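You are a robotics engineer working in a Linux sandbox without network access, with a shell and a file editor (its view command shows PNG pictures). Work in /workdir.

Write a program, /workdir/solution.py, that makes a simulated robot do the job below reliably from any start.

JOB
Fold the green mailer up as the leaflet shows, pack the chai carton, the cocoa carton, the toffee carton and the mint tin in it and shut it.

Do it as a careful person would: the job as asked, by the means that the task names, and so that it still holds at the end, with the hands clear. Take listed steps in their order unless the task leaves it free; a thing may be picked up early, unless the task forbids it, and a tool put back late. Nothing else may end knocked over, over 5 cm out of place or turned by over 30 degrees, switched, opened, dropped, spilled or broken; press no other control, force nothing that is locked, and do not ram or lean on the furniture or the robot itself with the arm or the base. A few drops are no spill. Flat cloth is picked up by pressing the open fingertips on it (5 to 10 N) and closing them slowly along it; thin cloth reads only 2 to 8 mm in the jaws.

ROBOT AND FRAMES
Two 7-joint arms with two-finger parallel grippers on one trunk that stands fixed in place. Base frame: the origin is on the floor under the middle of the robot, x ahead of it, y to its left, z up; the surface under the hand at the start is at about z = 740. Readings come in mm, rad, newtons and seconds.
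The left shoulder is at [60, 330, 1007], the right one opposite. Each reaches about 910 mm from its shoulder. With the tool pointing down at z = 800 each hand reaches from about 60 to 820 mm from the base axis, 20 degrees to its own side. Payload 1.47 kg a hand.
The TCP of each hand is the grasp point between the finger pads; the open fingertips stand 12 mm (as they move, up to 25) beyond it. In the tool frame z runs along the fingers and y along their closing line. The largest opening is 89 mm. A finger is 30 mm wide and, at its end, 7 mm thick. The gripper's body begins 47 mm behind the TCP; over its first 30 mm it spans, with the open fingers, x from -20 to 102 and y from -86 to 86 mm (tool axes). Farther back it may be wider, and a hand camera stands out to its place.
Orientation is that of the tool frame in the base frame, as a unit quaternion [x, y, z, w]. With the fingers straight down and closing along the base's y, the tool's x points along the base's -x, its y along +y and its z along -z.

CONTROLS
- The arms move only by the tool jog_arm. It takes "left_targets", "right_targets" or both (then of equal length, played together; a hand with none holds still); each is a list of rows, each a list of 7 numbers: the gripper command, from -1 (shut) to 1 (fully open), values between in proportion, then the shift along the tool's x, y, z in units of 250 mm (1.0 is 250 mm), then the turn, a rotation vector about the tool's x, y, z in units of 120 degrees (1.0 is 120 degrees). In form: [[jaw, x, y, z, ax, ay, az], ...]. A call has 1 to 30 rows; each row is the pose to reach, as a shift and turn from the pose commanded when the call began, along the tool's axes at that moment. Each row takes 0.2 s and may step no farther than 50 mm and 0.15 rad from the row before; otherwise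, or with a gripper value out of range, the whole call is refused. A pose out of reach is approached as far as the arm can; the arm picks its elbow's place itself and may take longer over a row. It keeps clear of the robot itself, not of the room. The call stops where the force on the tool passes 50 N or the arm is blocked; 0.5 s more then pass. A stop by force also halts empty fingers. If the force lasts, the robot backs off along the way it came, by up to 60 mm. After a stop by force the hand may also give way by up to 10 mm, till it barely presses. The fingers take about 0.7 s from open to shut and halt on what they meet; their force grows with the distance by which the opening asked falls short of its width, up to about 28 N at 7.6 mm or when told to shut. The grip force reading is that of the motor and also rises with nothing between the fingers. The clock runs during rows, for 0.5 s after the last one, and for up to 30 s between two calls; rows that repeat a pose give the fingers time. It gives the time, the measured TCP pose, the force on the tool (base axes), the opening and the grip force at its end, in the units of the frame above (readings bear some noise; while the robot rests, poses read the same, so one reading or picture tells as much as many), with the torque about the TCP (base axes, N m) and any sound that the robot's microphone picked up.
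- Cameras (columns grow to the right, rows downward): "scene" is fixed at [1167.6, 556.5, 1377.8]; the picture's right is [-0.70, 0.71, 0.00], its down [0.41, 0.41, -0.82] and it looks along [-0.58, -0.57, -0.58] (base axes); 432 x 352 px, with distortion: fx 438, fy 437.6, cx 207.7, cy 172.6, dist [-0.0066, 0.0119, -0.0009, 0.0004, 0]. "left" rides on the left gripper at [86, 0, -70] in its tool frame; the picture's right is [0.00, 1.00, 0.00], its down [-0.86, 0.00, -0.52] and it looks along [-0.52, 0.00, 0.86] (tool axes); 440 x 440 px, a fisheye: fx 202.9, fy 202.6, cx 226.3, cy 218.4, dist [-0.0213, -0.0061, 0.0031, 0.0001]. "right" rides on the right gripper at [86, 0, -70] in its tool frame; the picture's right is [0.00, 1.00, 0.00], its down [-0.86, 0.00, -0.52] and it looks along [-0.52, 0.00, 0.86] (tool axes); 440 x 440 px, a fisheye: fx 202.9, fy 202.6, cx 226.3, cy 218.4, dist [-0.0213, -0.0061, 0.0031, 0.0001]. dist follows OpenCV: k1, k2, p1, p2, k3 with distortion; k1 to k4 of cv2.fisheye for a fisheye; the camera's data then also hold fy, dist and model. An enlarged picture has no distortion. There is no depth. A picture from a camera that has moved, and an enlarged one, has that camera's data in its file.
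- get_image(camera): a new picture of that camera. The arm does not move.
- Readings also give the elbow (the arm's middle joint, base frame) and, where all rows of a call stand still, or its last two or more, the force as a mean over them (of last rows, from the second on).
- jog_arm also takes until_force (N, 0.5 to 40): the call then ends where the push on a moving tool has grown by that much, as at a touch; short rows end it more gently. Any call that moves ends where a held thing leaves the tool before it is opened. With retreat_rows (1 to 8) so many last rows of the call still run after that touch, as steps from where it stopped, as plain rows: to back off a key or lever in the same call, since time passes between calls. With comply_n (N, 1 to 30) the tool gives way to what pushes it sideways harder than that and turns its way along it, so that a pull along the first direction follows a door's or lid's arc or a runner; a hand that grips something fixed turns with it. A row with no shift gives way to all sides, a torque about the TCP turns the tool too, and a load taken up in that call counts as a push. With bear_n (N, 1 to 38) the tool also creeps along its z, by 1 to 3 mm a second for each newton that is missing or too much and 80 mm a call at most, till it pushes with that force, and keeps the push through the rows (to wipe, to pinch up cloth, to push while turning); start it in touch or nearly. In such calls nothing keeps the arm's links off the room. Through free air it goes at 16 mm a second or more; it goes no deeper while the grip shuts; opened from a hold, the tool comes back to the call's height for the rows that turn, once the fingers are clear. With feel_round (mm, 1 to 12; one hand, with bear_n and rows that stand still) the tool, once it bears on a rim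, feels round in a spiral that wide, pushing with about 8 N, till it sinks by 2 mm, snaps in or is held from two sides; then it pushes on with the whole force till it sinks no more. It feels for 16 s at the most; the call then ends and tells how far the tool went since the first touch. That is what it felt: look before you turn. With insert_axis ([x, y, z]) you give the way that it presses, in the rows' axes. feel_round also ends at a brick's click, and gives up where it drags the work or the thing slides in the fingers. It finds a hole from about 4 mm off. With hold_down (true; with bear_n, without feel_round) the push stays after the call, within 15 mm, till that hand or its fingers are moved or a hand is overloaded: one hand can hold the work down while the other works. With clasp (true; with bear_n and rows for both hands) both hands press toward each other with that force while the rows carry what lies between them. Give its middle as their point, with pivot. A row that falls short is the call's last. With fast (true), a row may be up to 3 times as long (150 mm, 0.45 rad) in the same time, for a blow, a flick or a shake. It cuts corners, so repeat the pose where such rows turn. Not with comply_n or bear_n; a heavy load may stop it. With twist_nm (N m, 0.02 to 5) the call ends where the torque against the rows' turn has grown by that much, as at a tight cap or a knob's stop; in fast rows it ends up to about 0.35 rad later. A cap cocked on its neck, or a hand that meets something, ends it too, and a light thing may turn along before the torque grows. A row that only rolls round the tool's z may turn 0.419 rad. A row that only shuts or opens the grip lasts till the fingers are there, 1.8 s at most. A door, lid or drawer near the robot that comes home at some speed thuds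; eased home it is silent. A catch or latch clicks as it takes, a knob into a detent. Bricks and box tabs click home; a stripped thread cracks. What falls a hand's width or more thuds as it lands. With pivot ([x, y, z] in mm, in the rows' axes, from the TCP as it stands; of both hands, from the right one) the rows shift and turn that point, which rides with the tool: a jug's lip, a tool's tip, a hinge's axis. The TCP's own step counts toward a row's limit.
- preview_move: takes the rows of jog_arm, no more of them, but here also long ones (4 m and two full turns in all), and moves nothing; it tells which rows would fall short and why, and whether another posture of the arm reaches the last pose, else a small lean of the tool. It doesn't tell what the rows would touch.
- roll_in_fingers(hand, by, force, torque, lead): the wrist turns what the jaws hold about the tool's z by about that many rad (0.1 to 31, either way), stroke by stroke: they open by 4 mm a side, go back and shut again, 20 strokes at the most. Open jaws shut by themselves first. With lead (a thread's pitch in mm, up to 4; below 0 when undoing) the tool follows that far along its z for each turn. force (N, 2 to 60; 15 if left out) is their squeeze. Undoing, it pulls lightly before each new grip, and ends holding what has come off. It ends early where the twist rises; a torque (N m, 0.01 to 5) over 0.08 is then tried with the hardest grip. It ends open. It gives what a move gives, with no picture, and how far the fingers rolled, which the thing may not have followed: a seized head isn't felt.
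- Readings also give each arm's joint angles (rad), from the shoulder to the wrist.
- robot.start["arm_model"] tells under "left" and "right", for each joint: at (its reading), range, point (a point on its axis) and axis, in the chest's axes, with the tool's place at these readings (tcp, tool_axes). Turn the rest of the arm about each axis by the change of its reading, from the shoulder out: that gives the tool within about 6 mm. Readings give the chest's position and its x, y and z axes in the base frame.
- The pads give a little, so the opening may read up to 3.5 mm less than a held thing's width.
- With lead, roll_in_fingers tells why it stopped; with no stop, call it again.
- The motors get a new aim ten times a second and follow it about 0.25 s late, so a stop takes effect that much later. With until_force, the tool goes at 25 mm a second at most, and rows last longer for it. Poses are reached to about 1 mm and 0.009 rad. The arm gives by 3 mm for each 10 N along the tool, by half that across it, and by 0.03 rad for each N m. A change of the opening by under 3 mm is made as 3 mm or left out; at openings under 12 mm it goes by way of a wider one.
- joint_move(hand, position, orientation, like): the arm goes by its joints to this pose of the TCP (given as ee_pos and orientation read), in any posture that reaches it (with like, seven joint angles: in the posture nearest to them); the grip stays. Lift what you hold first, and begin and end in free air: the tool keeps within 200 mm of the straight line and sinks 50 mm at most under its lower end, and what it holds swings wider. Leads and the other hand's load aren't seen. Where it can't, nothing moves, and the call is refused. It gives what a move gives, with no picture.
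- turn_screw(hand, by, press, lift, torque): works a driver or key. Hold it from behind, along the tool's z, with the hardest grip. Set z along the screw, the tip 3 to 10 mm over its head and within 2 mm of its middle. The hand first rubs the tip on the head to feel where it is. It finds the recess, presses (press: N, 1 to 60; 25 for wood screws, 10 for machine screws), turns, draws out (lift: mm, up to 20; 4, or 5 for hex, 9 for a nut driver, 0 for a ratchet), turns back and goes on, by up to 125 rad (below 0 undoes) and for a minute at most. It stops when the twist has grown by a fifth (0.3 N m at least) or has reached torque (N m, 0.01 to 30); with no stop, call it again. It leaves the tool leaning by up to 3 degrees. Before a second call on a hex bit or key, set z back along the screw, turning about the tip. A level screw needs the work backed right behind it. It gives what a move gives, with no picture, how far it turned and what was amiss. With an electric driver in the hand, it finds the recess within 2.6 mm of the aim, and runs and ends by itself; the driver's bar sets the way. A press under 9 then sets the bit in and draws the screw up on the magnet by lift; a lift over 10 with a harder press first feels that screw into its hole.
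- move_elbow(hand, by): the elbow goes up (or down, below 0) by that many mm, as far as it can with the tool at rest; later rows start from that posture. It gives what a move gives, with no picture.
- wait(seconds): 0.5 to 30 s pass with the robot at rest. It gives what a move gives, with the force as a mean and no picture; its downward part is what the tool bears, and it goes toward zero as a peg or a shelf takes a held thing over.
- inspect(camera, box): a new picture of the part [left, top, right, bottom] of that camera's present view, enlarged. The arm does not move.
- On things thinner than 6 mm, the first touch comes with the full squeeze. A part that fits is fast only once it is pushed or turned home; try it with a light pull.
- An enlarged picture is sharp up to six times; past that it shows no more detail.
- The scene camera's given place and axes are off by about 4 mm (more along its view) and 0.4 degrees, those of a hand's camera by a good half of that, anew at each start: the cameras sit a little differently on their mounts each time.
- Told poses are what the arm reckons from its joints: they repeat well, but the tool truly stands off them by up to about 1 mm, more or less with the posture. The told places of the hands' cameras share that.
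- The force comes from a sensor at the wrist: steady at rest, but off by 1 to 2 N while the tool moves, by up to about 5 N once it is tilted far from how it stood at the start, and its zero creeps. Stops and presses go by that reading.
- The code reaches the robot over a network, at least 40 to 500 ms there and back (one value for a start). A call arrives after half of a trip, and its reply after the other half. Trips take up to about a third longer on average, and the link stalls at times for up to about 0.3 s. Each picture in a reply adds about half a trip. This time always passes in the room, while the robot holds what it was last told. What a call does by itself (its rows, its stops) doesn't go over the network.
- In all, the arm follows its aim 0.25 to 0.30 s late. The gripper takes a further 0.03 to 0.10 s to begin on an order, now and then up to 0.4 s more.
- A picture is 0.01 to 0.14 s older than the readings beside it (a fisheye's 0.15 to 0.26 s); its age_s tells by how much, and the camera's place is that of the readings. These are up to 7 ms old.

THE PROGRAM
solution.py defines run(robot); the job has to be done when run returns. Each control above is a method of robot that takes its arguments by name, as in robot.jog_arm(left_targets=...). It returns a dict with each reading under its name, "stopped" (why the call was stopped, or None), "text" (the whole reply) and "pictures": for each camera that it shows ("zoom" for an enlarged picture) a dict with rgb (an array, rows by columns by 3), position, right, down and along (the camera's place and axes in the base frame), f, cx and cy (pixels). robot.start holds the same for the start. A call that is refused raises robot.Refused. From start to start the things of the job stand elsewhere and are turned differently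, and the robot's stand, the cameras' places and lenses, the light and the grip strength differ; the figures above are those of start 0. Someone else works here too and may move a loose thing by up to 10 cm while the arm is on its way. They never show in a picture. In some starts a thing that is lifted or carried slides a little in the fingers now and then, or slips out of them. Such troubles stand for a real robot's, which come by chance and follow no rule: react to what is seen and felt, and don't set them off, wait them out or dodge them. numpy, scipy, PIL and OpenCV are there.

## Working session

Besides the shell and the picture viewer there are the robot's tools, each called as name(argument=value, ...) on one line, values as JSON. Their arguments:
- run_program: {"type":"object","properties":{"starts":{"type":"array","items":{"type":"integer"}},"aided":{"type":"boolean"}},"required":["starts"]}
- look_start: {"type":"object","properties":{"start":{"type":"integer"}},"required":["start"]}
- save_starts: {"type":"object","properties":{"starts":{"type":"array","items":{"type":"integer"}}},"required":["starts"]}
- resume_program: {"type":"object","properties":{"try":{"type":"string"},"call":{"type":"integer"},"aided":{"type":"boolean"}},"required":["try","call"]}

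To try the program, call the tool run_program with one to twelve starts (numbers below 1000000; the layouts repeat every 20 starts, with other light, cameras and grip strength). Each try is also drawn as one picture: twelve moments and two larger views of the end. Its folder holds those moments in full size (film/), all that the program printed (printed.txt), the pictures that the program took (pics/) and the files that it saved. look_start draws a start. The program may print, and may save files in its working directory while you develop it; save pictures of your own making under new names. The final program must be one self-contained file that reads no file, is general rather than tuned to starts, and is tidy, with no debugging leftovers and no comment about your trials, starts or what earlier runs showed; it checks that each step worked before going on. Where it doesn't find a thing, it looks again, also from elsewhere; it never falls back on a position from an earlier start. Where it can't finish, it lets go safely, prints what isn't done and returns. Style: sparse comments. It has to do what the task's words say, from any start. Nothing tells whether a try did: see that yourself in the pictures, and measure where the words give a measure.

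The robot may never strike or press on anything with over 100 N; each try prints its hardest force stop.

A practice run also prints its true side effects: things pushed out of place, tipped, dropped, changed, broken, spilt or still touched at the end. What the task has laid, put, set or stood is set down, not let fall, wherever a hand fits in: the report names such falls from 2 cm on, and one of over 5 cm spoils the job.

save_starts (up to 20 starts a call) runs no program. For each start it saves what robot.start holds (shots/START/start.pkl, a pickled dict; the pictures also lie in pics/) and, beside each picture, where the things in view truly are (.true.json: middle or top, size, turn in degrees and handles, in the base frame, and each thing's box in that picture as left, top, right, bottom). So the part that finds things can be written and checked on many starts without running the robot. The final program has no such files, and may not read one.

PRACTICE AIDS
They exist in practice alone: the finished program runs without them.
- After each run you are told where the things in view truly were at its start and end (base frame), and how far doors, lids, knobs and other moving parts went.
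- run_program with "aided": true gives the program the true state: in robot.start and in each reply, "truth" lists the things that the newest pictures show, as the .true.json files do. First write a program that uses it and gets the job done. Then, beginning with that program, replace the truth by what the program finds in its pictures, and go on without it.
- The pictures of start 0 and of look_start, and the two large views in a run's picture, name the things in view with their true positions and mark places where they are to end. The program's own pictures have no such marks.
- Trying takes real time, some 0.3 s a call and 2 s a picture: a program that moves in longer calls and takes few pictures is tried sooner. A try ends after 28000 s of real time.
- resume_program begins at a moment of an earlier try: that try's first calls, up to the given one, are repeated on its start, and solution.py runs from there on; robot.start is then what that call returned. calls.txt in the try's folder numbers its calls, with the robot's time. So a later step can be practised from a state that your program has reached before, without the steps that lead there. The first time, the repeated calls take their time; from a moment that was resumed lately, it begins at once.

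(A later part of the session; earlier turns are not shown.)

```bash
cd /workdir && cat src/a_core.py src/b_eyes.py
```

```text
"""Folds the green mailer, packs the four goods in it and shuts it."""
import re
from contextlib import suppress
from functools import cache, cached_property
from itertools import dropwhile, product

import cv2
import numpy as np
from scipy.ndimage import binary_opening, map_coordinates, uniform_filter
from scipy.optimize import least_squares
from scipy.spatial import cKDTree
from scipy.spatial.transform import Rotation as Rot, Slerp

TABLE = 740.0
HANDS = ('left', 'right')
X, Y, Z = np.eye(3)


class Failed(Exception):
    pass


class OutOfReach(Failed):
    pass


def vec(*v):
    return np.array(v, float)


def unit(v):
    return np.asarray(v, float) / np.linalg.norm(v)


def turn(axis, degrees):
    return Rot.from_rotvec(unit(axis) * np.radians(degrees)).as_matrix()


def cs(degrees):
    return np.cos(np.radians(degrees)), np.sin(np.radians(degrees))


def wrap(degrees, period=360):
    return (degrees + period / 2) % period - period / 2


def span(a, b, step=8):
    """Values after a up to b."""
    return np.linspace(a, b, max(1, int(np.ceil(abs(b - a) / step))) + 1)[1:]


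def tool(wrist, camera):
    """Tool axes from the directions in which the wrist and the camera lie."""
    z = -unit(wrist)
    x = unit(camera - z * np.dot(camera, z))
    return np.column_stack([x, np.cross(z, x), z])


def blend(at, keys):
    """The orientation at a value between {value: orientation} keys."""
    knots = sorted(keys)
    return Slerp(knots, Rot.from_matrix([keys[k] for k in knots]))(np.clip(at, knots[0], knots[-1])).as_matrix()


def finger_length(opening):
    """How far the fingertips stand beyond the TCP."""
    return np.sqrt(55 ** 2 - (opening / 2 - 9.035) ** 2) - 29.95


class Frame:
    """A place on the table. For the mailer: the middle of its base, y toward the lid."""

    def __init__(self, x, y, yaw):
        self.origin, self.yaw, self.axes = vec(x, y, TABLE), yaw, turn(Z, yaw)

    def world(self, points):
        return self.origin + np.asarray(points, float) @ self.axes.T

    def local(self, points):
        return (np.asarray(points, float) - self.origin) @ self.axes

    def toward(self, other, part):
        part = np.clip(part, 0, 1)
        return Frame(*(self.origin + part * (other.origin - self.origin))[:2], self.yaw + part * wrap(other.yaw - self.yaw))

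    def gap(self, other):
        return np.hypot(np.linalg.norm(other.origin - self.origin), wrap(other.yaw - self.yaw))

    def tip(self, point, axes, opening=0):
        """The hand's pose that puts the middle of its fingertips at a point of this frame."""
        axes = self.axes @ axes
        return self.world(point) - axes[:, 2] * finger_length(opening), axes, opening


def split(now, paths, step=45, swing=.14):
    """Cut the hands' ways into rows."""
    out = {h: [] for h in paths}
    for i in range(max(map(len, paths.values()))):
        goal = {h: path[min(i, len(path) - 1)] for h, path in paths.items()}
        spin = {h: Rot.from_matrix(now[h][1].T @ goal[h][1]).as_rotvec() for h in paths}
        count = int(max(max(np.linalg.norm(goal[h][0] - now[h][0]) / step, np.linalg.norm(spin[h]) / swing,
                            abs(goal[h][2] - now[h][2]) / 20) for h in paths)) + 1
        for h in paths:
            (p0, r0, o0), (p1, _, o1) = now[h], goal[h]
            out[h] += [(p0 + u * (p1 - p0), r0 @ Rot.from_rotvec(u * spin[h]).as_matrix(), o0 + u * (o1 - o0))
                       for u in np.arange(1, count + 1) / count]
        now = goal
    return out


class Chain:
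    """An arm's links. Like the robot, it follows its hand by the least motion of the joints."""

    def __init__(self, model, chest):
        self.at, self.range = np.array(model['at']), np.transpose(model['range'])
        self.points = np.vstack([model['point'], model['tcp']]) + chest
        self.axes = np.vstack([model['axis'], model['tool_axes']])

    def place(self, joints):
        """Points on the joints' axes and the TCP; the joints' axes and the tool's."""
        points, axes = self.points.copy(), self.axes.copy()
        spins = Rot.from_rotvec(axes[:7] * (joints - self.at)[:, None]).as_matrix()
        for i in range(6, -1, -1):
            points[i + 1:] = points[i] + (points[i + 1:] - points[i]) @ spins[i].T
            axes[i + 1:] = axes[i + 1:] @ spins[i].T
        return points, axes

    def reach(self, joints, pose):
        for _ in range(10):
            points, axes = self.place(joints)
            miss = np.r_[(pose[0] - points[7]) / 300, np.cross(axes[7:], pose[1].T).sum(0) / 2]
            if np.abs(miss).max() < .003:
                return joints
            slopes = np.hstack([np.cross(axes[:7], points[7] - points[:7]) / 300, axes[:7]])
            joints = np.clip(joints + slopes @ np.linalg.solve(slopes.T @ slopes + 1e-3 * np.eye(6), miss), *self.range)
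        return None

    def balls(self, joints):
        """The middles of balls that cover the arm; elbow and wrist bulge outward."""
        points, axes = self.place(joints)
        _, shoulder, upper, elbow, wrist, *_, tcp = points
        root, forearm, outward = tcp - 247 * axes[9], axes[4] * np.sign(axes[4] @ (wrist - elbow)), np.sign(shoulder[1])
        at_elbow = outward * unit(np.cross(upper - shoulder, elbow - upper))
        at_wrist = outward * unit(np.cross(root - wrist, axes[9]))
        line = np.array([upper + (shoulder - upper) / 3, elbow - 20 * at_elbow, elbow + 85 * at_elbow,
                         wrist - 230 * forearm + 20 * at_elbow, wrist - 270 * forearm, wrist - 140 * forearm,
                         wrist + 50 * at_wrist, wrist, root])
        return np.linspace(line[:-1], line[1:], 4).reshape(-1, 3)


class Arms:
    """Moves the hands through absolute poses (TCP, axes, opening)."""

    def __init__(self, robot):
        self.robot, self.last = robot, robot.start
        self.aim = {h: (*self.pose(h), self.opening(h) if self.opening(h) > 4 else 0) for h in HANDS}
        self.chains = {h: Chain(robot.start['arm_model'][h], robot.start['chest position']) for h in HANDS}
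        self.heard = ''

    def pose(self, hand):
        return vec(*self.last[hand + '_ee_pos']), Rot.from_quat(self.last[hand + '_orientation']).as_matrix()

    def opening(self, hand):
        return self.last[hand + '_opening']

    def force(self, hand):
        return vec(*self.last[hand + '_ft_force'])

    def torque(self, hand):
        return vec(*self.last[hand + '_moment'])

    def note(self, reply):
        self.last = reply
        self.heard += reply['text']

    def wait(self, seconds):
        self.note(self.robot.wait(seconds=seconds))

    def rows(self, hand, poses):
        p0, r0, _ = self.aim[hand]
        return [[float(v) for v in (np.clip(o / 44.5 - 1, -1, 1), *(p - p0) @ r0 / 250,
                                    *Rot.from_matrix(r0.T @ r).as_rotvec() / np.radians(120))] for p, r, o in poses]

    def go(self, paths, step=45, swing=0.14, settle=0, **touch):
        poses = {h: p + p[-1:] * settle for h, p in split(self.aim, paths, step, swing).items()}
        while any(poses.values()):
            part = {h: p[:30] for h, p in poses.items()}
            self.note(self.robot.jog_arm(**{h + '_targets': self.rows(h, p) for h, p in part.items()}, **touch))
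            stop = self.last['stopped'] or ''
            row = re.search(r'row (\d+)', stop)
            done = int(row.group(1)) if row else 30
            self.aim.update({h: p[:done][-1] for h, p in part.items()})
            short = [h for h in part if h + ' hand out of reach' in self.last['text']]
            for h in HANDS if stop else short:
                self.aim[h] = (*self.pose(h), self.aim[h][2])
            if stop and touch:
                return
            if stop and 'left the tool' not in stop:
                raise Failed(stop)
            if short:
                raise OutOfReach('a pose was out of reach')
            poses = {h: p[done - bool(stop):] for h, p in poses.items()}
            if stop:
                poses = split(self.aim, poses, step, swing)

    def joints(self, hand):
        return vec(*self.last[hand + '_joint angles'])

    def repose(self, hand, pose, like):
        """Go by the joints to a pose in free air, in a posture like the given one; by stages if there is no direct way."""
        place = dict(hand=hand, position=pose[0].tolist(), orientation=Rot.from_matrix(pose[1]).as_quat().tolist())
        for parts in ((1,), (1 / 3, 1 / 2, 1)):
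            with suppress(self.robot.Refused):
                for part in parts:
                    self.note(self.robot.joint_move(like=(part * vec(*like) + (1 - part) * self.joints(hand)).tolist(), **place))
                    self.aim[hand] = (*pose[:2], self.aim[hand][2])
                return

    def shifted(self, hand, by, opening=None):
        p, r, o = self.aim[hand]
        return p + by, r, o if opening is None else opening

    def ease(self, hand, opening):
        """Stop pushing, then move the fingers."""
        self.go({hand: [(*self.pose(hand), self.aim[hand][2]), (*self.pose(hand), opening)]}, settle=2)

    def press(self, hand, newtons, zero=None):
        """From just over a surface, go down till the hand bears on it with this force."""
        zero = self.force(hand)[2] if zero is None else zero
        for _ in range(8):
            missing = newtons - (self.force(hand)[2] - zero)
            if missing < 0.25 * newtons:
                return
            self.go({hand: [self.shifted(hand, -Z * np.clip(missing / 3.6, 1, 5))]}, step=2.5)
        raise Failed('nothing was felt under the fingers')


def rectangle(x0, x1, y0, y1):
    return [(x0, y0), (x1, y0), (x1, y1), (x0, y1)]


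def mirrored(half):
    return half + [(-x, y) for x, y in half[::-1]]


def cut_blank():
    """The mailer's panels as {(name, side): (parent, point on the crease, its axis, outline)}, lying flat."""
    base, front, back, lid = ('base', 0), ('front', 0), ('back', 0), ('lid', 0)
    ear = [(85, 108), (107.8, 106.7), (132.8, 92.3), (132.8, 59.3), (128.5, 55), (85, 55)]
    wing = [(77, 112.5), (86, 113.6), (97, 119.3), (116, 138.3), (126.2, 154.3), (126.2, 186), (77, 203.6)]
    panels = {base: (None, 0 * X, X, rectangle(-88.2, 88.2, -51.6, 51.6)),
              front: (base, -51.6 * Y, -X, mirrored([(86, -51.6), (86, -110), (11, -110), (5, -100)])),
              back: (base, 51.6 * Y, X, rectangle(-86, 86, 51.6, 109.6)),
              lid: (back, 109.6 * Y, X, rectangle(-77, 77, 109.6, 209.2)),
              ('tuck', 0): (lid, 209.2 * Y, X, mirrored([(72.7, 209.2), (72.7, 240), (68, 254), (60, 259.5), (50, 261.7)]))}
    for side in (1, -1):
        for name, parent, crease, outline in (
                ('front ear', front, 85, [(x, -y) for x, y in ear]), ('back ear', back, 85, ear), ('wing', lid, 77, wing),
                ('outer', base, 88.2, rectangle(88.2, 146.4, -53, 53)),
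                ('top', ('outer', side), 146.4, rectangle(146.4, 153.1, -49, 49)),
                ('inner', ('top', side), 153.1, [(153.1, -48.7), (210, -46), (210, 46), (153.1, 48.7)])):
            panels[name, side] = parent, side * crease * X, -side * Y, [(side * x, y) for x, y in outline]
    return panels


PANELS = cut_blank()
SIDE_WALL = ('outer', 'top', 'inner')
LAST_WALL = 'inner', 1
BALANCE = vec(0, 48, 0)
SIZES = {'mint tin': (54, 36, 18), 'toffee carton': (55, 36, 20), 'chai carton': (58, 40, 22), 'cocoa carton': (60, 40, 20)}
HUES = {'mint tin': (200, 222), 'toffee carton': (240, 275), 'chai carton': (12, 34), 'cocoa carton': (0, 32)}
GREEN = (135, 175)


def mailer_faces(angles):
    """The mailer with these creases bent, as faces: (corners, half of the thickness, whether it stands true)."""
    placed, faces = {None: (np.eye(3), 0 * X)}, []
    for name, (parent, crease, axis, outline) in PANELS.items():
        (axes, origin), bend = placed[parent], turn(axis, angles.get(name, 0))
        axes, origin = placed[name] = axes @ bend, origin + axes @ (crease - bend @ crease)
        true = name[0] in SIDE_WALL or name[0] in ('front', 'back') and LAST_WALL in angles
        faces.append((np.array(outline) @ axes[:, :2].T + origin + 1.5 * Z, 1.5 * axes[:, 2], true))
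    return faces


def block_faces(size):
    foot = np.column_stack([np.array(rectangle(-.5, .5, -.5, .5)) * size[:2], np.zeros(4)])
    top = foot + size[2] * Z
    return [(face, 0 * Z, True) for face in (top, *(np.array([foot[i - 1], foot[i], top[i], top[i - 1]]) for i in range(4)))]


def grid(*axes):
    return np.stack(np.meshgrid(*axes, indexing='ij'), -1).astype(float)


def ramp(values, low, high):
    return np.clip((values - low) / (high - low), 0, 1).astype(np.float32)


def sample(image, pixels):
    return map_coordinates(image, [pixels[..., 1], pixels[..., 0]], order=1, cval=np.nan)


class View:
    """A picture, balanced so that the table is grey. mount is what is known of its camera's error: a shift and a small turn."""

    def __init__(self, camera, data, mount, grey=None):
        self.camera, self.data, self.mount = camera, data, mount
        self.place = vec(*data['position'])
        self.axes = np.array([data['right'], data['down'], data['along']], float)
        self.rgb = cv2.GaussianBlur(np.asarray(data['rgb'], np.float32), (0, 0), .6)
        self.grey = self.table_colour() if grey is None else grey
        self.rgb *= np.float32(160 / self.grey)
        self.hue, self.saturation, self.value = cv2.split(cv2.cvtColor(self.rgb, cv2.COLOR_RGB2HSV))
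        self.green = self.tinted(GREEN)

    def project(self, points):
        ray = (points - self.place) @ self.axes.T - self.mount[:3]
        x, y, z = np.moveaxis(ray @ Rot.from_rotvec(self.mount[3:]).as_matrix(), -1, 0)
        k = self.data.get('dist', [0] * 5)
        if self.data.get('model') == 'fisheye':
            r = np.hypot(x, y) + 1e-9
            angle = np.arctan2(r, z)
            scale = angle * np.polyval([*k[::-1], 1], np.minimum(angle, 1.4) ** 2) / r
            x, y = x * scale, y * scale
        else:
            x, y = x / z, y / z
            r2 = x * x + y * y
            scale = np.polyval([k[4], k[1], k[0], 1], r2) + 2 * k[2] * y + 2 * k[3] * x
            x, y = x * scale + k[3] * r2, y * scale + k[2] * r2
        return np.stack([self.data['cx'] + self.data['f'] * x, self.data['cy'] + self.data.get('fy', self.data['f']) * y], -1)

    def tinted(self, hues):
        off = np.abs(wrap(self.hue - np.mean(hues))) - np.ptp(hues) / 2
        return ramp(off, 6, 0) * ramp(self.saturation, .08, .25) * ramp(self.value * self.saturation, 5, 12)

    def coloured(self, name):
        bright = ramp(self.value * self.saturation, 42, 65)
        return self.tinted(HUES[name]) * self.foreign * {'chai carton': bright, 'cocoa carton': 1 - bright}.get(name, 1)

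    def scale(self, points):
        return self.data['f'] / np.linalg.norm(points - self.place, axis=-1)

    def at(self, image, points):
        return sample(image, self.project(points))

    def colours(self, points):
        pixels = self.project(points)
        return np.stack([sample(self.rgb[..., i], pixels) for i in range(3)], -1)

    def table_colour(self):
        seen = self.colours(grid(np.arange(400, 950, 10), np.arange(-280, 130, 10), [TABLE]).reshape(-1, 3))
        seen = seen[seen[:, 1] > 30]
        return np.median(seen[seen[:, 0] >= np.percentile(seen[:, 0], 60)], 0)

    @cached_property
    def foreign(self):
        """How unlike the table's each pixel's colour is, whatever its shade."""
        tint = np.linalg.norm(np.diff(np.log(self.rgb + 12), axis=-1), axis=-1)
        return np.maximum(ramp(tint, .04, .2), ramp(self.value, 72, 48))

    def rims(self, faces, frame):
        eye = frame.local(self.place)
        return [corners + half * np.sign(half @ (eye - corners[0])) for corners, half, _ in faces]

    def silhouette(self, faces, frame, scale=1):
        mask = np.zeros(np.multiply(self.hue.shape, scale), np.uint8)
        for rim in self.rims(faces, frame):
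            rim = np.linspace(rim, np.roll(rim, -1, 0), 8, endpoint=False, axis=1).reshape(-1, 3)
            cv2.fillPoly(mask, [np.int32(np.round(16 * scale * self.project(frame.world(rim))))], 1, shift=4)
        return np.float32(mask)

    def outline(self, faces, frame, step):
        """Points on a thing's silhouette in its frame, the picture's step for 1 mm outward, and which are sure."""
        points, along, sure = [], [], []
        for rim, (*_, true) in zip(self.rims(faces, frame), faces):
            for a, b in zip(rim, np.roll(rim, -1, 0)):
                count = int(np.linalg.norm(b - a) / step) + 1
                points += [a + (i + .5) / count * (b - a) for i in range(count)]
                along += [unit(b - a)] * count
                sure += [true or max(a[2], b[2]) < 5] * count
        points, mask = np.array(points), self.silhouette(faces, frame, 2)
        pixels = self.project(frame.world(points))
        across = (self.project(frame.world(points + along)) - pixels)[:, ::-1] * [1, -1]
        across *= (self.scale(frame.world(points)) / np.linalg.norm(across, axis=1))[:, None]
        way = np.nan_to_num(sample(mask, 2 * (pixels - 6 * across)) - sample(mask, 2 * (pixels + 6 * across)))
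        keep = (np.abs(way) > .9) & (sample(mask, 2 * (pixels + 3 * way[:, None] * across)) < .5)
        return points[keep], (way[:, None] * across)[keep], np.array(sure)[keep]


def contrast(views, image, faces, frame, shifts=0 * X, gap=4):
    """How well a thing's silhouette shows in the views if it lies at this place, 1 at best."""
    total, count = 0, 1
    for view in views:
        points, out, _ = view.outline(faces, frame, 3 * gap)
        pixels = view.project(frame.world(points) + np.reshape(shifts, (-1, 1, 3)))
        total += np.nansum(sample(image(view), pixels - gap * out) - sample(image(view), pixels + gap * out), 1)
        count += len(points)
    return total / count


def search(views, image, faces, frames, reach, step):
    """The best place within reach of one of these."""
    steps = np.arange(-(reach // step), reach // step + 1) * step
    shifts = grid(steps, steps, [0]).reshape(-1, 3)
    scores = np.array([contrast(views, image, faces, frame, shifts, step) for frame in frames])
    i, k = np.unravel_index(scores.argmax(), scores.shape)
    return Frame(*(frames[i].origin + shifts[k])[:2], frames[i].yaw)


def edges_near(view, image, faces, frame, reach):
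    """Sure points of a silhouette, their outward steps, and where the picture shows them."""
    points, out, sure = view.outline(faces, frame, 5)
    line = view.project(frame.world(points)) + np.linspace(-reach, reach, 41)[:, None, None] * out
    pixel = out / np.linalg.norm(out, axis=1, keepdims=True)

    def drop(values, width):
        return np.nan_to_num(sample(values, line - width * pixel) - sample(values, line + width * pixel))

    strength = np.linalg.norm([drop(view.rgb[..., i], .7) for i in range(3)], axis=0) * (drop(image(view), 2.5) > .4)
    best = strength.argmax(0)
    found = sure & (best % 40 > 0)
    return points[found], out[found], line[best, np.arange(len(best))][found]


def refine(views, image, faces, frame, reaches=(8, 5, 3), calibrate=False):
    """Fit a thing's place, and the cameras' mounts if asked, to the edges near its silhouette."""
    mounts = {view.camera: view.mount for view in views if calibrate}
    slack = np.ravel([vec(3, 3, 5, .005, .005, .005) * (1 if camera == 'scene' else .5) for camera in mounts])

    def misfit(values):
        for mount, part in zip(mounts.values(), (values[4:] * slack).reshape(-1, 6)):
            mount[:] = part
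        errors = [values[3:] * 2, (values[:3] - first) / 30]
        for view, (points, out, seen) in edges.items():
            size = np.linalg.norm(out, axis=1)
            off = np.sum((view.project(Frame(*values[:3]).world(points)) - seen) * out, 1) / size + values[3]
            errors.append(np.arctan(off / np.hypot(.7, .5 * size) * 4 / reach) * reach / 4)
        return np.concatenate(errors)

    first = vec(*frame.origin[:2], frame.yaw)
    values = np.r_[first, 0, np.ravel(list(mounts.values())) / slack]
    for reach in reaches:
        edges = {view: edges_near(view, image, faces, frame, reach) for view in views}
        values = least_squares(misfit, values, max_nfev=25).x
        misfit(values)
        frame = Frame(*values[:3])
    return frame


def green(view):
    return view.green


def foreign(view):
    return view.foreign


def find_blank(views):
    spots = grid(np.arange(200, 900, 5), np.arange(-400, 500, 5), [TABLE + 3])[:, :, 0]
    seen = np.nan_to_num([view.at(view.green, spots) for view in views]).sum(0) > 1.3
    _, labels, stats, _ = cv2.connectedComponentsWithStats(cv2.dilate(np.uint8(seen), np.ones((5, 5), np.uint8)))
    if len(stats) < 2:
        return None
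    middle = spots[labels == 1 + stats[1:, 4].argmax()].mean(0)
    faces, frames = mailer_faces({}), [Frame(*(middle - turn(Z, yaw) @ BALANCE)[:2], yaw) for yaw in range(0, 360, 6)]
    frame = refine(views, green, faces, search(views, green, faces, frames, 60, 12), (18, 12, 8, 4))
    return frame if contrast(views, green, faces, frame, gap=8)[0] > .25 else None


def find_mailer(views, bends, expected):
    def fit(reach, turns, step):
        frames = [Frame(*expected.origin[:2], expected.yaw + by) for by in turns]
        frame = refine(views, green, faces, search(views, green, faces, frames, reach, step), (1.5 * step, 4, 3))
        return contrast(views, green, faces, frame)[0], frame

    faces = mailer_faces(bends)
    near, far = fit(16, (0, -3, 3, -7, 7), 4), fit(120, range(-42, 43, 6), 8)
    score, frame = far if far[0] > near[0] + .05 else near
    if score < .15:
        return None
    # The finished tray's cut edges are brown.
    return refine(views, foreign, faces, frame, (12, 8, 5)) if LAST_WALL in bends else frame


def find_bend(views, frame, bends, panel):
    """The angle of one crease that covers the most green and the least bare table."""
    def fit(angle):
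        faces = mailer_faces({**bends, panel: angle})
        return sum(np.sum(view.silhouette(faces, frame) * (view.green + view.foreign - 1)) / view.scale(frame.origin) ** 2
                   for view in views) - abs(angle - bends.get(panel, 0))

    return max(range(-10, 131, 5), key=fit)


def find_table_edge(views, beyond):
    """The y of the table's left edge: a step in colour that all the views put on one line."""
    ys = np.arange(beyond, beyond + 400)
    spots = grid(np.arange(400, 1150, 3), ys, [TABLE])[:, :, 0]
    score = 0
    for view in views:
        shade = uniform_filter(np.log(np.nan_to_num(view.colours(spots)) + 12), (15, 3, 1))
        bare = view.at(view.foreign, spots[:, :-4] - 4 * Y) < .5
        step = (bare * np.minimum(np.linalg.norm(shade[:, 4:] - shade[:, :-4], axis=-1), .2)).mean(0)
        score = score + np.sqrt(np.maximum(step[8:-8] - np.maximum(step[16:], step[:-16]), 0))
    return ys[10 + score.argmax()] if score.max() > .5 else None


def find_leaflet(views, edge, blank):
    """Points on the leaflet, which leans at the right: the plane on which the views agree about its green drawings."""
    def sheet(foot, lean):
        x, up = np.moveaxis(grid(np.arange(200, 950, 8), np.arange(0, 330, 8)), -1, 0)
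        return np.stack([x, foot - up * cs(lean)[1], TABLE + up * cs(lean)[0]], -1)

    def agreement(points):
        seen = np.nan_to_num([view.at(drawings[view], points[:, 3:]) for view in views])
        return seen.sum(0) ** 2 - (seen ** 2).sum(0)

    drawings = {view: view.green * (1 - cv2.dilate(view.silhouette(mailer_faces({}), blank), np.ones((15, 15)))) for view in views}
    points = max((sheet(foot, lean) for foot in np.arange(edge - 620, edge - 380, 6) for lean in range(20, 45, 5)),
                 key=lambda p: agreement(p).sum())
    drawn = np.sqrt(np.sum(agreement(points) > 3, 1))
    middle = np.convolve(drawn, np.hanning(60) ** .2, 'same').argmax()
    return points[max(0, middle - 28):middle + 29:2, ::2].reshape(-1, 3)


def find_good(views, name, size, near=None):
    """A good's place on the table, anywhere or near a given one."""
    faces, images = block_faces(size), {view: view.coloured(name) for view in views}
    spots = grid(np.arange(300, 1020, 4), np.arange(-450, 400, 4), [TABLE + size[2] / 2])[:, :, 0]
    votes = uniform_filter(np.nan_to_num([view.at(images[view], spots) for view in views]).sum(0), 9)
    best, found = .08, None
    for _ in range(1 if near else 4):
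        spot = near.origin if near else spots.reshape(-1, 3)[votes.argmax()]
        votes[np.linalg.norm(spots - spot, axis=-1) < 45] = 0
        frame = search(views, images.get, faces, [Frame(*spot[:2], yaw) for yaw in range(0, 180, 12)], 12, 4)
        for first in filter(None, (frame, near)):
            frame = refine(views, foreign, faces, first, (6, 4, 3))
            score = contrast(views, images.get, faces, frame)[0] * max(0, contrast(views, foreign, faces, frame)[0])
            if score > best:
                best, found = score, frame
    return found


def find_jars(views, known, right, left):
    """Points on the jars: upright columns behind which no view shows bare table or a known thing."""
    spots = grid(np.arange(760, 1020, 4), np.arange(right + 50, left - 50, 4), TABLE + vec(15, 35, 50, 62))
    seen = []
    for view in views:
        explained = cv2.dilate(sum(view.silhouette(*thing) for thing in known), np.ones((5, 5))) * (view.camera != 'scene')
        seen.append(uniform_filter(1 - (view.at(view.foreign * (explained == 0), spots) < .1).mean(-1), 9))
    score, spots, points = np.min(seen, 0), spots[:, :, 0] - 15 * Z, []
    while score.max() > .75:
        distance = np.linalg.norm(spots - spots.reshape(-1, 3)[score.argmax()], axis=-1)
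        middle = spots[(distance < 25) & (score > score.max() - .1)].mean(0)
        points += [middle + turn(Z, a) @ vec(26, 0, z) for a in range(0, 360, 30) for z in range(10, 81, 14)]
        score[distance < 55] = 0
    return np.reshape(points, (-1, 3))
```

```bash
cd /workdir && cat src/c_grips.py src/e_run.py; sed -n 1,215p src/d_job.py
```

```text
# The mailer is worked with its lid toward the robot: side +1 (its +x) is the left hand's.
HAND = {1: 'left', -1: 'right'}
UPRIGHT = tool(Z, -Y)
FRONT, BACK = -1, 1
PACKABLE = 14
SQUEEZE = 5.5
READY = (.6, -.3, -.25, 2, -.1, 1.4, -2.3)
POSTURES = {'left': (-.1, .1, -.1, 1.8, .5, 1.2, -.4), 'right': (.35, .25, -.55, 1.4, .55, 1.5, -.3)}
# Ways of the shut fingertips, in and out: x, y, height, and the hand's outward and backward slope.
EAR_SWEEPS = {
    BACK: ([(205, 66, 70, 1.2, -.3), (126, 82, 17, 1.5, -.3), (127, 62, 17, 1.4, -.6), (126, 44, 17, 1.2, -.75),
            (116, 26, 17, 1, -.55), (100, 14, 17, .8, -.35), (85, 6, 17, .5, -.25), (70, 8, 17, .3, -.25),
            (60, 16, 17, .2, -.3), (53, 24, 17, .1, -.35)],
           [(60, 16, 17, .2, -.3), (70, 8, 17, .3, -.25), (85, 6, 17, .5, -.25), (104, 8, 24, .8, -.35), (175, -10, 80, 1, -.2)]),
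    FRONT: ([(190, -85, 80, 1, 0), (120, -90, 7, 1, 0), (125, -62, 7, 1, 0), (122, -45, 7, 1, 0), (112, -29, 6, 1, -.1),
             (95, -19, 6, .8, -.15), (80, -19, 6, .5, -.15), (66, -19, 6, .3, -.12), (54, -22.5, 6, .2, -.1)],
            [(66, -19, 6, .2, -.12), (80, -19, 6, .5, -.15), (98, -19, 8, .8, -.15), (175, -25, 80, 1, 0)])}


def on_wall(end, angle, opening=0, back=0, outward=0, lift=0, roll=0):
    """A pinch on the front wall from its free edge, or on the back wall from between ear and wing."""
    wall = turn(X, end * angle)
    x, along, camera = (73, turn(Z, 33) @ X, -Y) if end == BACK else (32, turn(Z, 20) @ -Y, -X)
    point = vec(0, 51.6 * end, 1.5 + lift) + wall @ (vec(x, (31 + outward) * end, 0) + back * along)
    return point, wall @ turn(along, roll) @ tool(along, camera), opening


def on_side(side, opening=0, lift=0, inward=0):
    return vec((84.9 - inward) * side, -7, 22 + lift), tool(vec(0, -.12, 1), -Y), opening


def on_corner(side, opening=0, lift=0, aside=0):
    """A grip on a finished side wall that leaves room for the lid's flaps."""
    return vec((84.9 + aside) * side, -22 - lift / 2, 38 + lift), tool(vec(0, -.55, 1), -Y), opening


def on_rim(aside=0, lift=0):
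    """The right hand's fingertips on top of the side wall, outside the way of the lid's wing."""
    return vec(-97.5 - aside, -3, 58.7 + lift), tool(vec(-.27, 0, 1), -X), 50


def astride(side, x, z, lean, opening=55, pad=1):
    """Open fingers across a side flap, by the place of the inner (1) or outer (-1) pad's tip."""
    c, s = cs(lean)
    half = pad * opening / 2
    return vec(side * (x + half * c), -7, z - half * s), tool(vec(side * s, -.12 * min(1, 2 * c), c), -Y), opening


def on_good(size, heading, lean, nearer=0):
    """A grip across a good, the camera toward heading and the wrist leaning away from it."""
    about, (c, s) = turn(Z, heading), cs(lean)
    height = 4 + 16 * s if lean > 10 else size[2] - 13
    opening = min(88, np.abs(about[:2, 1]) @ size[:2] + 22)
    return about @ vec(8 * s - nearer, 0, height), about @ tool(vec(-s, 0, c), X), opening


def backed(grip, by, lift=0):
    point, axes, opening = grip
    return point - by * axes[:, 2] + lift * Z, axes, opening


def surface(faces, frame, step=12):
    """Points spread over a thing's faces."""
    points = []
    for corners, *_ in faces:
        rim = np.vstack([np.linspace(a, b, int(np.linalg.norm(b - a) / step) + 1, endpoint=False)
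                         for a, b in zip(corners, np.roll(corners, -1, 0))])
        points += [rim, (rim[::2] + corners.mean(0)) / 2]
    return frame.world(np.vstack(points))


def way_in(frame, grip):
    return [frame.tip(*backed(grip, by, lift)) for by, lift in ((70, 50), (50, 0), (35, 0), (0, 0))]


def way_over(start, goal, grip):
    return [start.toward(goal, u).tip(*backed(grip, 0, 32)) for u in np.linspace(0, 1, 5)]


def way_out(frame, grip):
    return [frame.tip(*backed(grip, 30, 50)), frame.tip(*backed(grip, 20, 130))]


def in_mailer(size, x, y, lift, opening):
    point, axes, _ = on_good(size, -90, -8)
    return point + vec(x, y, lift), axes, opening


def cheapest(options, *extras):
    """The (cost, option) that is least once its extra costs are added."""
    best = 200, None
    for cost, option in sorted(options, key=lambda o: o[0]):
        for extra in extras:
            cost += extra(*option) if cost < best[0] else 0
        best = min(best, (cost, option), key=lambda o: o[0])
    return best


def crowding(room):
    return max(0, 18 - room) ** 2 / 12


class Planner:
    """Chooses hand, grip and way for a good among the points of what is near it. The hands start where they are."""

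    def __init__(self, arms, size, points, box, spot):
        self.arms, self.size, self.tree = arms, size, cKDTree(points)
        self.stowing = [box.tip(*in_mailer(size, spot[0], y, lift, 45)) for y, lift in ((-90, 78), (0, 76), (0, spot[2]), (-40, 125))]

    def room(self, pose):
        """How near the hand comes to anything."""
        tcp, axes, opening = pose
        half, tip = opening / 2, finger_length(opening)
        blocks = np.array([[(-16, 0, tip - 42), (16, half + 7, tip)], [(-9, 0, tip - 50), (9, half + 20, tip - 9)],
                           [(-9, 0, tip - 70), (9, half + 31, tip - 28)], [(-20, 0, -110), (20, half + 42, tip - 52)],
                           [(-25, 0, -150), (35, 51, -47)], [(-40, 0, -290), (40, 45, -85)], [(-55, 0, -120), (0, 17, -80)],
                           [(0, 0, -120), (108, 22, -58)]])
        local = (self.tree.data[self.tree.query_ball_point(tcp - 100 * axes[:, 2], 160)] - tcp) @ axes
        local[:, 1] = np.abs(local[:, 1])
        outside = np.maximum(blocks[:, :1] - local, local - blocks[:, 1:])
        return np.min(np.linalg.norm(np.maximum(outside, 0), axis=-1) + np.minimum(outside.max(-1), 0), initial=99)

    def rough(self, side, pose):
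        """What speaks against a pose: a stretched arm and little room for the hand."""
        x, y, z = (self.arms.chains[HAND[side]].points[0] - pose[0]) @ pose[1]
        stretch = np.hypot(np.hypot(x, y) - 76, z + 247)
        return np.inf if stretch > 645 else max(0, stretch - 605) ** 2 / 60 + crowding(self.room(pose)) / 2

    def trace(self, side, way, tight=()):
        """The same for the whole arm along a way; over the tight end of it the hand is meant to be close to things."""
        hand, worst = HAND[side], 0
        chain, joints = self.arms.chains[hand], self.arms.joints(hand)
        free = len(split(self.arms.aim, {hand: way})[hand])
        for i, pose in enumerate(split(self.arms.aim, {hand: [*way, *tight]})[hand]):
            joints = chain.reach(joints, pose)
            if joints is None or joints[3] < .6 or np.abs(joints).max() > 2.9:
                return np.inf
            arm = self.tree.query(chain.balls(joints))[0].min() - 60
            worst = max(worst, crowding(arm) + 15 * max(0, .2 - joints[5]) + (crowding(self.room(pose)) / 2 if i < free else 0))
        return worst

    def packing(self, frame):
        """The grip with which the good fits between the walls and the hand stays off the open lid."""
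        def along(side, grip):
            return self.trace(side, [*way_in(frame, grip), frame.tip(*backed(grip, 0, 78)), self.stowing[0]], self.stowing[1:])

        return cheapest([(abs(wrap(frame.yaw + heading)) / 40 - side * frame.origin[1] / 100, (side, on_good(self.size, heading, -8)))
                         for heading in (0, 180) if abs(wrap(frame.yaw + heading)) < 125 for side in HAND],
                        lambda side, grip: self.rough(side, frame.tip(*grip)), along)

    def grips(self, frame, twists, leans, shifts):
        options = []
        for square, twist, lean, nearer, side in product(range(0, 360, 90), twists, leans, shifts, HAND):
            if abs(wrap(frame.yaw + square)) < 100:
                grip = on_good(self.size, square + twist, lean, nearer)
                cost = lean / 8 + abs(twist) / 3 + nearer / 3 + square % 180 / 45 - side * frame.origin[1] / 100
                options.append((cost + self.rough(side, frame.tip(*grip)), (side, grip)))
        return sorted(options, key=lambda o: o[0])

    def fetching(self, start, goals):
        """Any grip, and the goal from where the good is best packed."""
        @cache
        def later(goal):
            cost = self.packing(goal)[0]
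            if cost < PACKABLE - 3:
                return cost
            return 15 + self.grips(goal, [0], (15, 25), [0])[0][0] if goal.origin[0] < start.origin[0] - 40 else np.inf

        firsts = sorted([(cost + self.trace(side, way_in(start, grip)) / 2, side, grip) for cost, (side, grip)
                         in self.grips(start, (0, -12, 12), (0, 15, 25, 35, 45, 55, 65), (0, 10))[:25] if cost < 200], key=lambda o: o[0])
        goals = [goal for goal in goals if self.tree.query(goal.origin + 10 * Z)[0] > 48]
        return cheapest([(cost + goal.gap(start) / 15, (side, grip, goal)) for cost, side, grip in firsts[:4] for goal in goals],
                        lambda side, grip, goal: self.rough(side, goal.tip(*grip)), lambda side, grip, goal: later(goal),
                        lambda side, grip, goal: self.trace(side, [*way_in(start, grip), *way_over(start, goal, grip),
                                                                   goal.tip(*grip), *way_out(goal, grip)]))


STEPS = (('finding the blank', Job.survey), ('raising the front wall', Job.fold_front), ('raising the back wall', Job.fold_back),
         ('locking the right wall', Job.fold_right), ('locking the left wall', Job.fold_left), ('packing the goods', Job.pack),
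         ("folding the lid's flaps", Job.fold_flaps), ('shutting the lid', Job.shut))


def run(robot):
    job = Job(robot)
    for i, (_, step) in enumerate(STEPS):
        try:
            step(job)
        except (Failed, robot.Refused) as why:
            print(f"Not done: {', '.join(name for name, _ in STEPS[i:])} ({why}).")
            with suppress(Failed, robot.Refused):
                job.let_go()
            return
    print('The mailer is folded, packed and shut.')


class Job:
    def __init__(self, robot):
        self.robot, self.arms = robot, Arms(robot)
        self.mounts = {camera: np.zeros(6) for camera in ('scene', *HANDS)}
        self.box = self.edge = self.leaflet = self.jars = None
        self.views, self.bends, self.goods, self.packed = [], {}, {}, []

    def move(self, side, *tips, **how):
        self.arms.go({HAND[side]: [self.box.tip(*t) for t in tips]}, **how)

    def rise(self, side, by=90):
        self.arms.go({HAND[side]: [self.arms.shifted(HAND[side], by * Z)]})

    def get_ready(self):
        """Lift the hands over everything and take up the usual posture."""
        with suppress(OutOfReach):
            self.arms.go({hand: [self.arms.shifted(hand, (TABLE + 360 - self.arms.pose(hand)[0][2]) * Z)] for hand in HANDS})
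        for side, hand in HAND.items():
            self.arms.repose(hand, (vec(430, 200 * side, TABLE + 350), turn(Z, -160 * side) @ tool(Z, X)), READY)

    def untwist(self, hand):
        """Set a wound-up wrist upright, near its place but well within reach."""
        tcp, shoulder = self.arms.pose(hand)[0], self.arms.chains[hand].points[0, :2]
        place = shoulder + (tcp[:2] - shoulder) * min(1, 640 / np.linalg.norm(tcp[:2] - shoulder))
        self.arms.repose(hand, (vec(*place, max(tcp[2], TABLE + 230)), tool(vec(-.2, 0, 1), X)), POSTURES[hand])

    def park(self, *sides):
        """Hands go out of the way and look toward the mailer, with elbow and wrist in their usual posture."""
        places = {1: vec(580, self.edge + 130, 1020), -1: vec(620, min(-330, self.edge - 500), 1110)}
        poses = {HAND[s]: [(places[s], tool(vec(-.15, .45 * s, 1), X), 89)] for s in sides}
        for hand in poses:
            if self.arms.joints(hand)[5] < .2 or abs(self.arms.joints(hand)[4]) > 2:
                self.untwist(hand)
        with suppress(OutOfReach):
            self.arms.go(poses)
        for hand, (pose,) in poses.items():
            if np.abs(self.arms.joints(hand) - POSTURES[hand]).max() > (.25 if hand == 'right' else .5):
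                self.arms.repose(hand, pose, POSTURES[hand])

    def look(self):
        self.arms.wait(.5)
        greys = {view.camera: view.grey for view in self.views}
        self.views = [View(camera, self.robot.get_image(camera=camera)['pictures'][camera], mount, greys.get(camera))
                      for camera, mount in self.mounts.items()]
        return self.views

    def find_box(self):
        """Tells how far the mailer lies from where it was thought to be."""
        for _ in range(3):
            found = find_mailer(self.look(), self.bends, self.box)
            if found:
                self.box, expected = found, self.box
                return found.gap(expected)
            for side in HAND:
                if TABLE + 90 < self.arms.pose(HAND[side])[0][2] < TABLE + 400:
                    self.rise(side, 60)
        raise Failed('the mailer is not to be seen')

    def bend(self, *panel):
        return find_bend(self.views, self.box, self.bends, panel)

    def survey(self):
        """Find the blank, the table's edge and the leaflet, and learn from the blank how the cameras sit."""
        self.get_ready()
        faces, first = mailer_faces({}), self.look()
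        self.box = find_blank(first)
        for height in (190, 240, 290):
            x, y, _ = self.box.world(BALANCE) if self.box else np.mean([self.arms.pose(hand)[0] for hand in HANDS], 0)
            views = []
            for headings in ((120,), (60, 0)):
                with suppress(OutOfReach):
                    self.arms.go({HAND[s]: [(vec(x - 40, y + 130 * s, TABLE + height), turn(Z, -s * a) @ tool(Z, X), 89)
                                            for a in headings] for s in HAND})
                views += self.look()
            self.box = find_blank(self.views)
            if self.box and Frame.gap(*[refine([scene], green, faces, self.box, (18, 8, 4)) for scene in views[::3]]) < 3:
                self.box = refine(views, green, faces, self.box, (10, 6, 4, 3), calibrate=True)
                self.edge = find_table_edge(first + views, self.box.world(BALANCE)[1])
                if self.edge:
                    self.leaflet = find_leaflet(first + views, self.edge, self.box)
                    return
        raise Failed("the blank or the table's edge is not to be seen")

    def slide(self, shift):
        """Drag the flat blank under the fingertips; it lags behind them."""
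        shift = shift * min(1, 110 / np.linalg.norm(shift))
        start = Frame(*(self.box.world(BALANCE) - .2 * shift)[:2], 90)
        self.park(-1)
        self.arms.go({'left': [start.tip(h * Z, UPRIGHT, 89) for h in (60, 4)]})
        self.arms.press('left', 8)
        self.arms.go({'left': [self.arms.shifted('left', 1.35 * shift)]}, step=20)
        self.rise(1, 140)

    def spin(self, degrees):
        """Turn the flat blank under the fingertips of both hands; it follows them half of the way."""
        middle = Frame(*self.box.world(BALANCE)[:2], 90)

        def spot(side, angle):
            return turn(Z, angle) @ vec(85 * side, 0, 0)

        self.arms.go({HAND[s]: [middle.tip(spot(s, -degrees) + h * Z, tool(vec(.25 * s, 0, 1), s * X)) for h in (90, 7)] for s in HAND})
        for hand in HANDS:
            self.arms.press(hand, 7)
        self.arms.go({HAND[s]: [self.arms.shifted(HAND[s], middle.axes @ (spot(s, a) - spot(s, -degrees)))
                                for a in span(-degrees, degrees)] for s in HAND})
        self.arms.go({HAND[s]: [self.arms.shifted(HAND[s], by) for by in (40 * Z, 140 * Z + 60 * s * Y)] for s in HAND})
        yaw = self.box.yaw + .8 * degrees
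        self.box = Frame(*(middle.origin - turn(Z, yaw) @ BALANCE)[:2], yaw)

    def lay_out(self):
        """Bring the blank's front wall out over the table's left edge."""
        for _ in range(20):
            if max(abs(self.arms.joints(hand)[0]) for hand in HANDS) > 1.2:
                self.park(1, -1)
            off = wrap(168 - self.box.yaw)
            if abs(off) > 24:
                shift = vec(460, self.edge - 140, TABLE) - self.box.world(BALANCE)
                if np.linalg.norm(shift) > 45:
                    self.slide(shift)
                else:
                    self.spin(np.clip(off - 12 * np.sign(off), -45, 45))
            else:
                overhang = self.box.world([(18, -88, 0), (46, -77, 0)])[:, 1].min() - self.edge
                shift = vec(490 - off - self.box.origin[0], 14 - overhang, 0)
                if abs(shift[0]) < 22 and abs(shift[1]) < 7:
                    return
                self.slide(shift)
            self.find_box()
        raise Failed('the blank does not follow the fingers')

    def reach_wall(self, end):
        """Pinch a flat wall where it overhangs the table, unless the blank has been moved."""
        roll, outward = (-12, -8) if end == BACK else (0, 0)
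        self.move(1, on_wall(end, 0, 24, 66, outward, 60, roll), on_wall(end, 0, 24, 66, outward, 0, roll))
        if self.find_box() > 6:
            self.rise(1, 120)
            return False
        self.move(1, on_wall(end, 0, 24, 66, outward, 0, roll), on_wall(end, 0, 24, 10, roll=roll))
        self.move(1, on_wall(end, 0, 24, roll=roll), on_wall(end, 0, 10, roll=roll), on_wall(end, 0), step=10, settle=3)
        return True

    def raise_wall(self, end, middle):
        """Overfold the pinched wall; it is then held upright with the blank at middle."""
        self.arms.go({'left': [self.box.toward(middle, (a - 50) / 70).tip(*on_wall(end, a, lift=2 * cs(1.4 * a)[1]))
                               for a in span(0, 128, 6)]})
        self.box = middle
        zero = self.moment(end)
        for angle in span(131, 137 if end == BACK else 149, 3):
            self.move(1, on_wall(end, angle, lift=(130 - angle) / 4))
            if abs(self.moment(end) - zero) > (.55 if end == BACK else .9):
                break
        self.arms.wait(8)
        self.move(1, *[on_wall(end, a, lift=.5) for a in span(angle, 90)])
        self.bends['back' if end == BACK else 'front', 0] = 90

    def moment(self, end):
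        """The left hand's torque about a wall's crease."""
        arm = (self.arms.pose('left')[0] - self.box.world([0, 51.6 * end, 1.5])) / 1000
        return (self.arms.torque('left') + np.cross(arm, self.arms.force('left'))) @ self.box.axes[:, 0]

    def grip(self, side):
        """A hand's present pose in the mailer's frame."""
        tcp, axes, opening = self.arms.aim[HAND[side]]
        return self.box.local(tcp + axes[:, 2] * finger_length(opening)), self.box.axes.T @ axes, opening

    def carry(self, side, goal):
        grip = self.grip(side)
        path = [self.box.toward(goal, u).tip(*backed(grip, 0, 1)) for u in span(0, 1, .1)]
        self.arms.go({HAND[side]: [*path, goal.tip(*grip)]})
        self.box = goal

    def fold_front(self):
        for _ in range(4):
            self.lay_out()
            self.park(1, -1)
            if self.reach_wall(FRONT):
                self.raise_wall(FRONT, self.box)
                return
        raise Failed('the blank does not stay in its place')

    def fold_back(self):
        goal = Frame(490, self.edge - 82, 60)
        for _ in range(4):
            self.carry(1, goal)
            self.move(1, on_wall(FRONT, 90, 30), on_wall(FRONT, 90, 30), on_wall(FRONT, 90, 30, 120))
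            placed = self.find_box() < 9
            if self.bend('front', 0) < 65:
                raise Failed('the front wall does not stay up')
            if placed:
                self.move(1, (vec(165, 110, 150), tool(vec(1, .2, .8), -Y), 24))
                if self.reach_wall(BACK):
                    self.raise_wall(BACK, Frame(480, self.edge - 75, 90))
                    return
            self.move(1, on_wall(FRONT, 88, 30, 120), on_wall(FRONT, 88, 30), on_wall(FRONT, 88), on_wall(FRONT, 90), settle=3)
        raise Failed('the blank does not stay in its place')

    def fold_ear(self, side, end):
        """Sweep an ear round by its foot, far enough for it to spring back to square."""
        def at(x, y, z, outward, backward):
            axes = tool(vec(side * outward, backward, 1), vec(side * backward, -1, -backward))
            return vec(side * x, y, z + np.abs(axes[2, :2]) @ [15, 6.8]), axes

        there, away = EAR_SWEEPS[end]
        self.move(side, *[at(*key) for key in there[:2]])
        self.move(side, *[at(*key) for key in there[2:]], step=10)
        self.arms.wait(3)
        self.move(side, *[at(*key) for key in away], step=25)

    def roll_side(self, side, tipping):
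        """Raise a side flap from below and roll it over the ears.

        Where the table is under the flap, the other hand first tips the box by some degrees."""
        def tipped(by, point, axes, opening):
```

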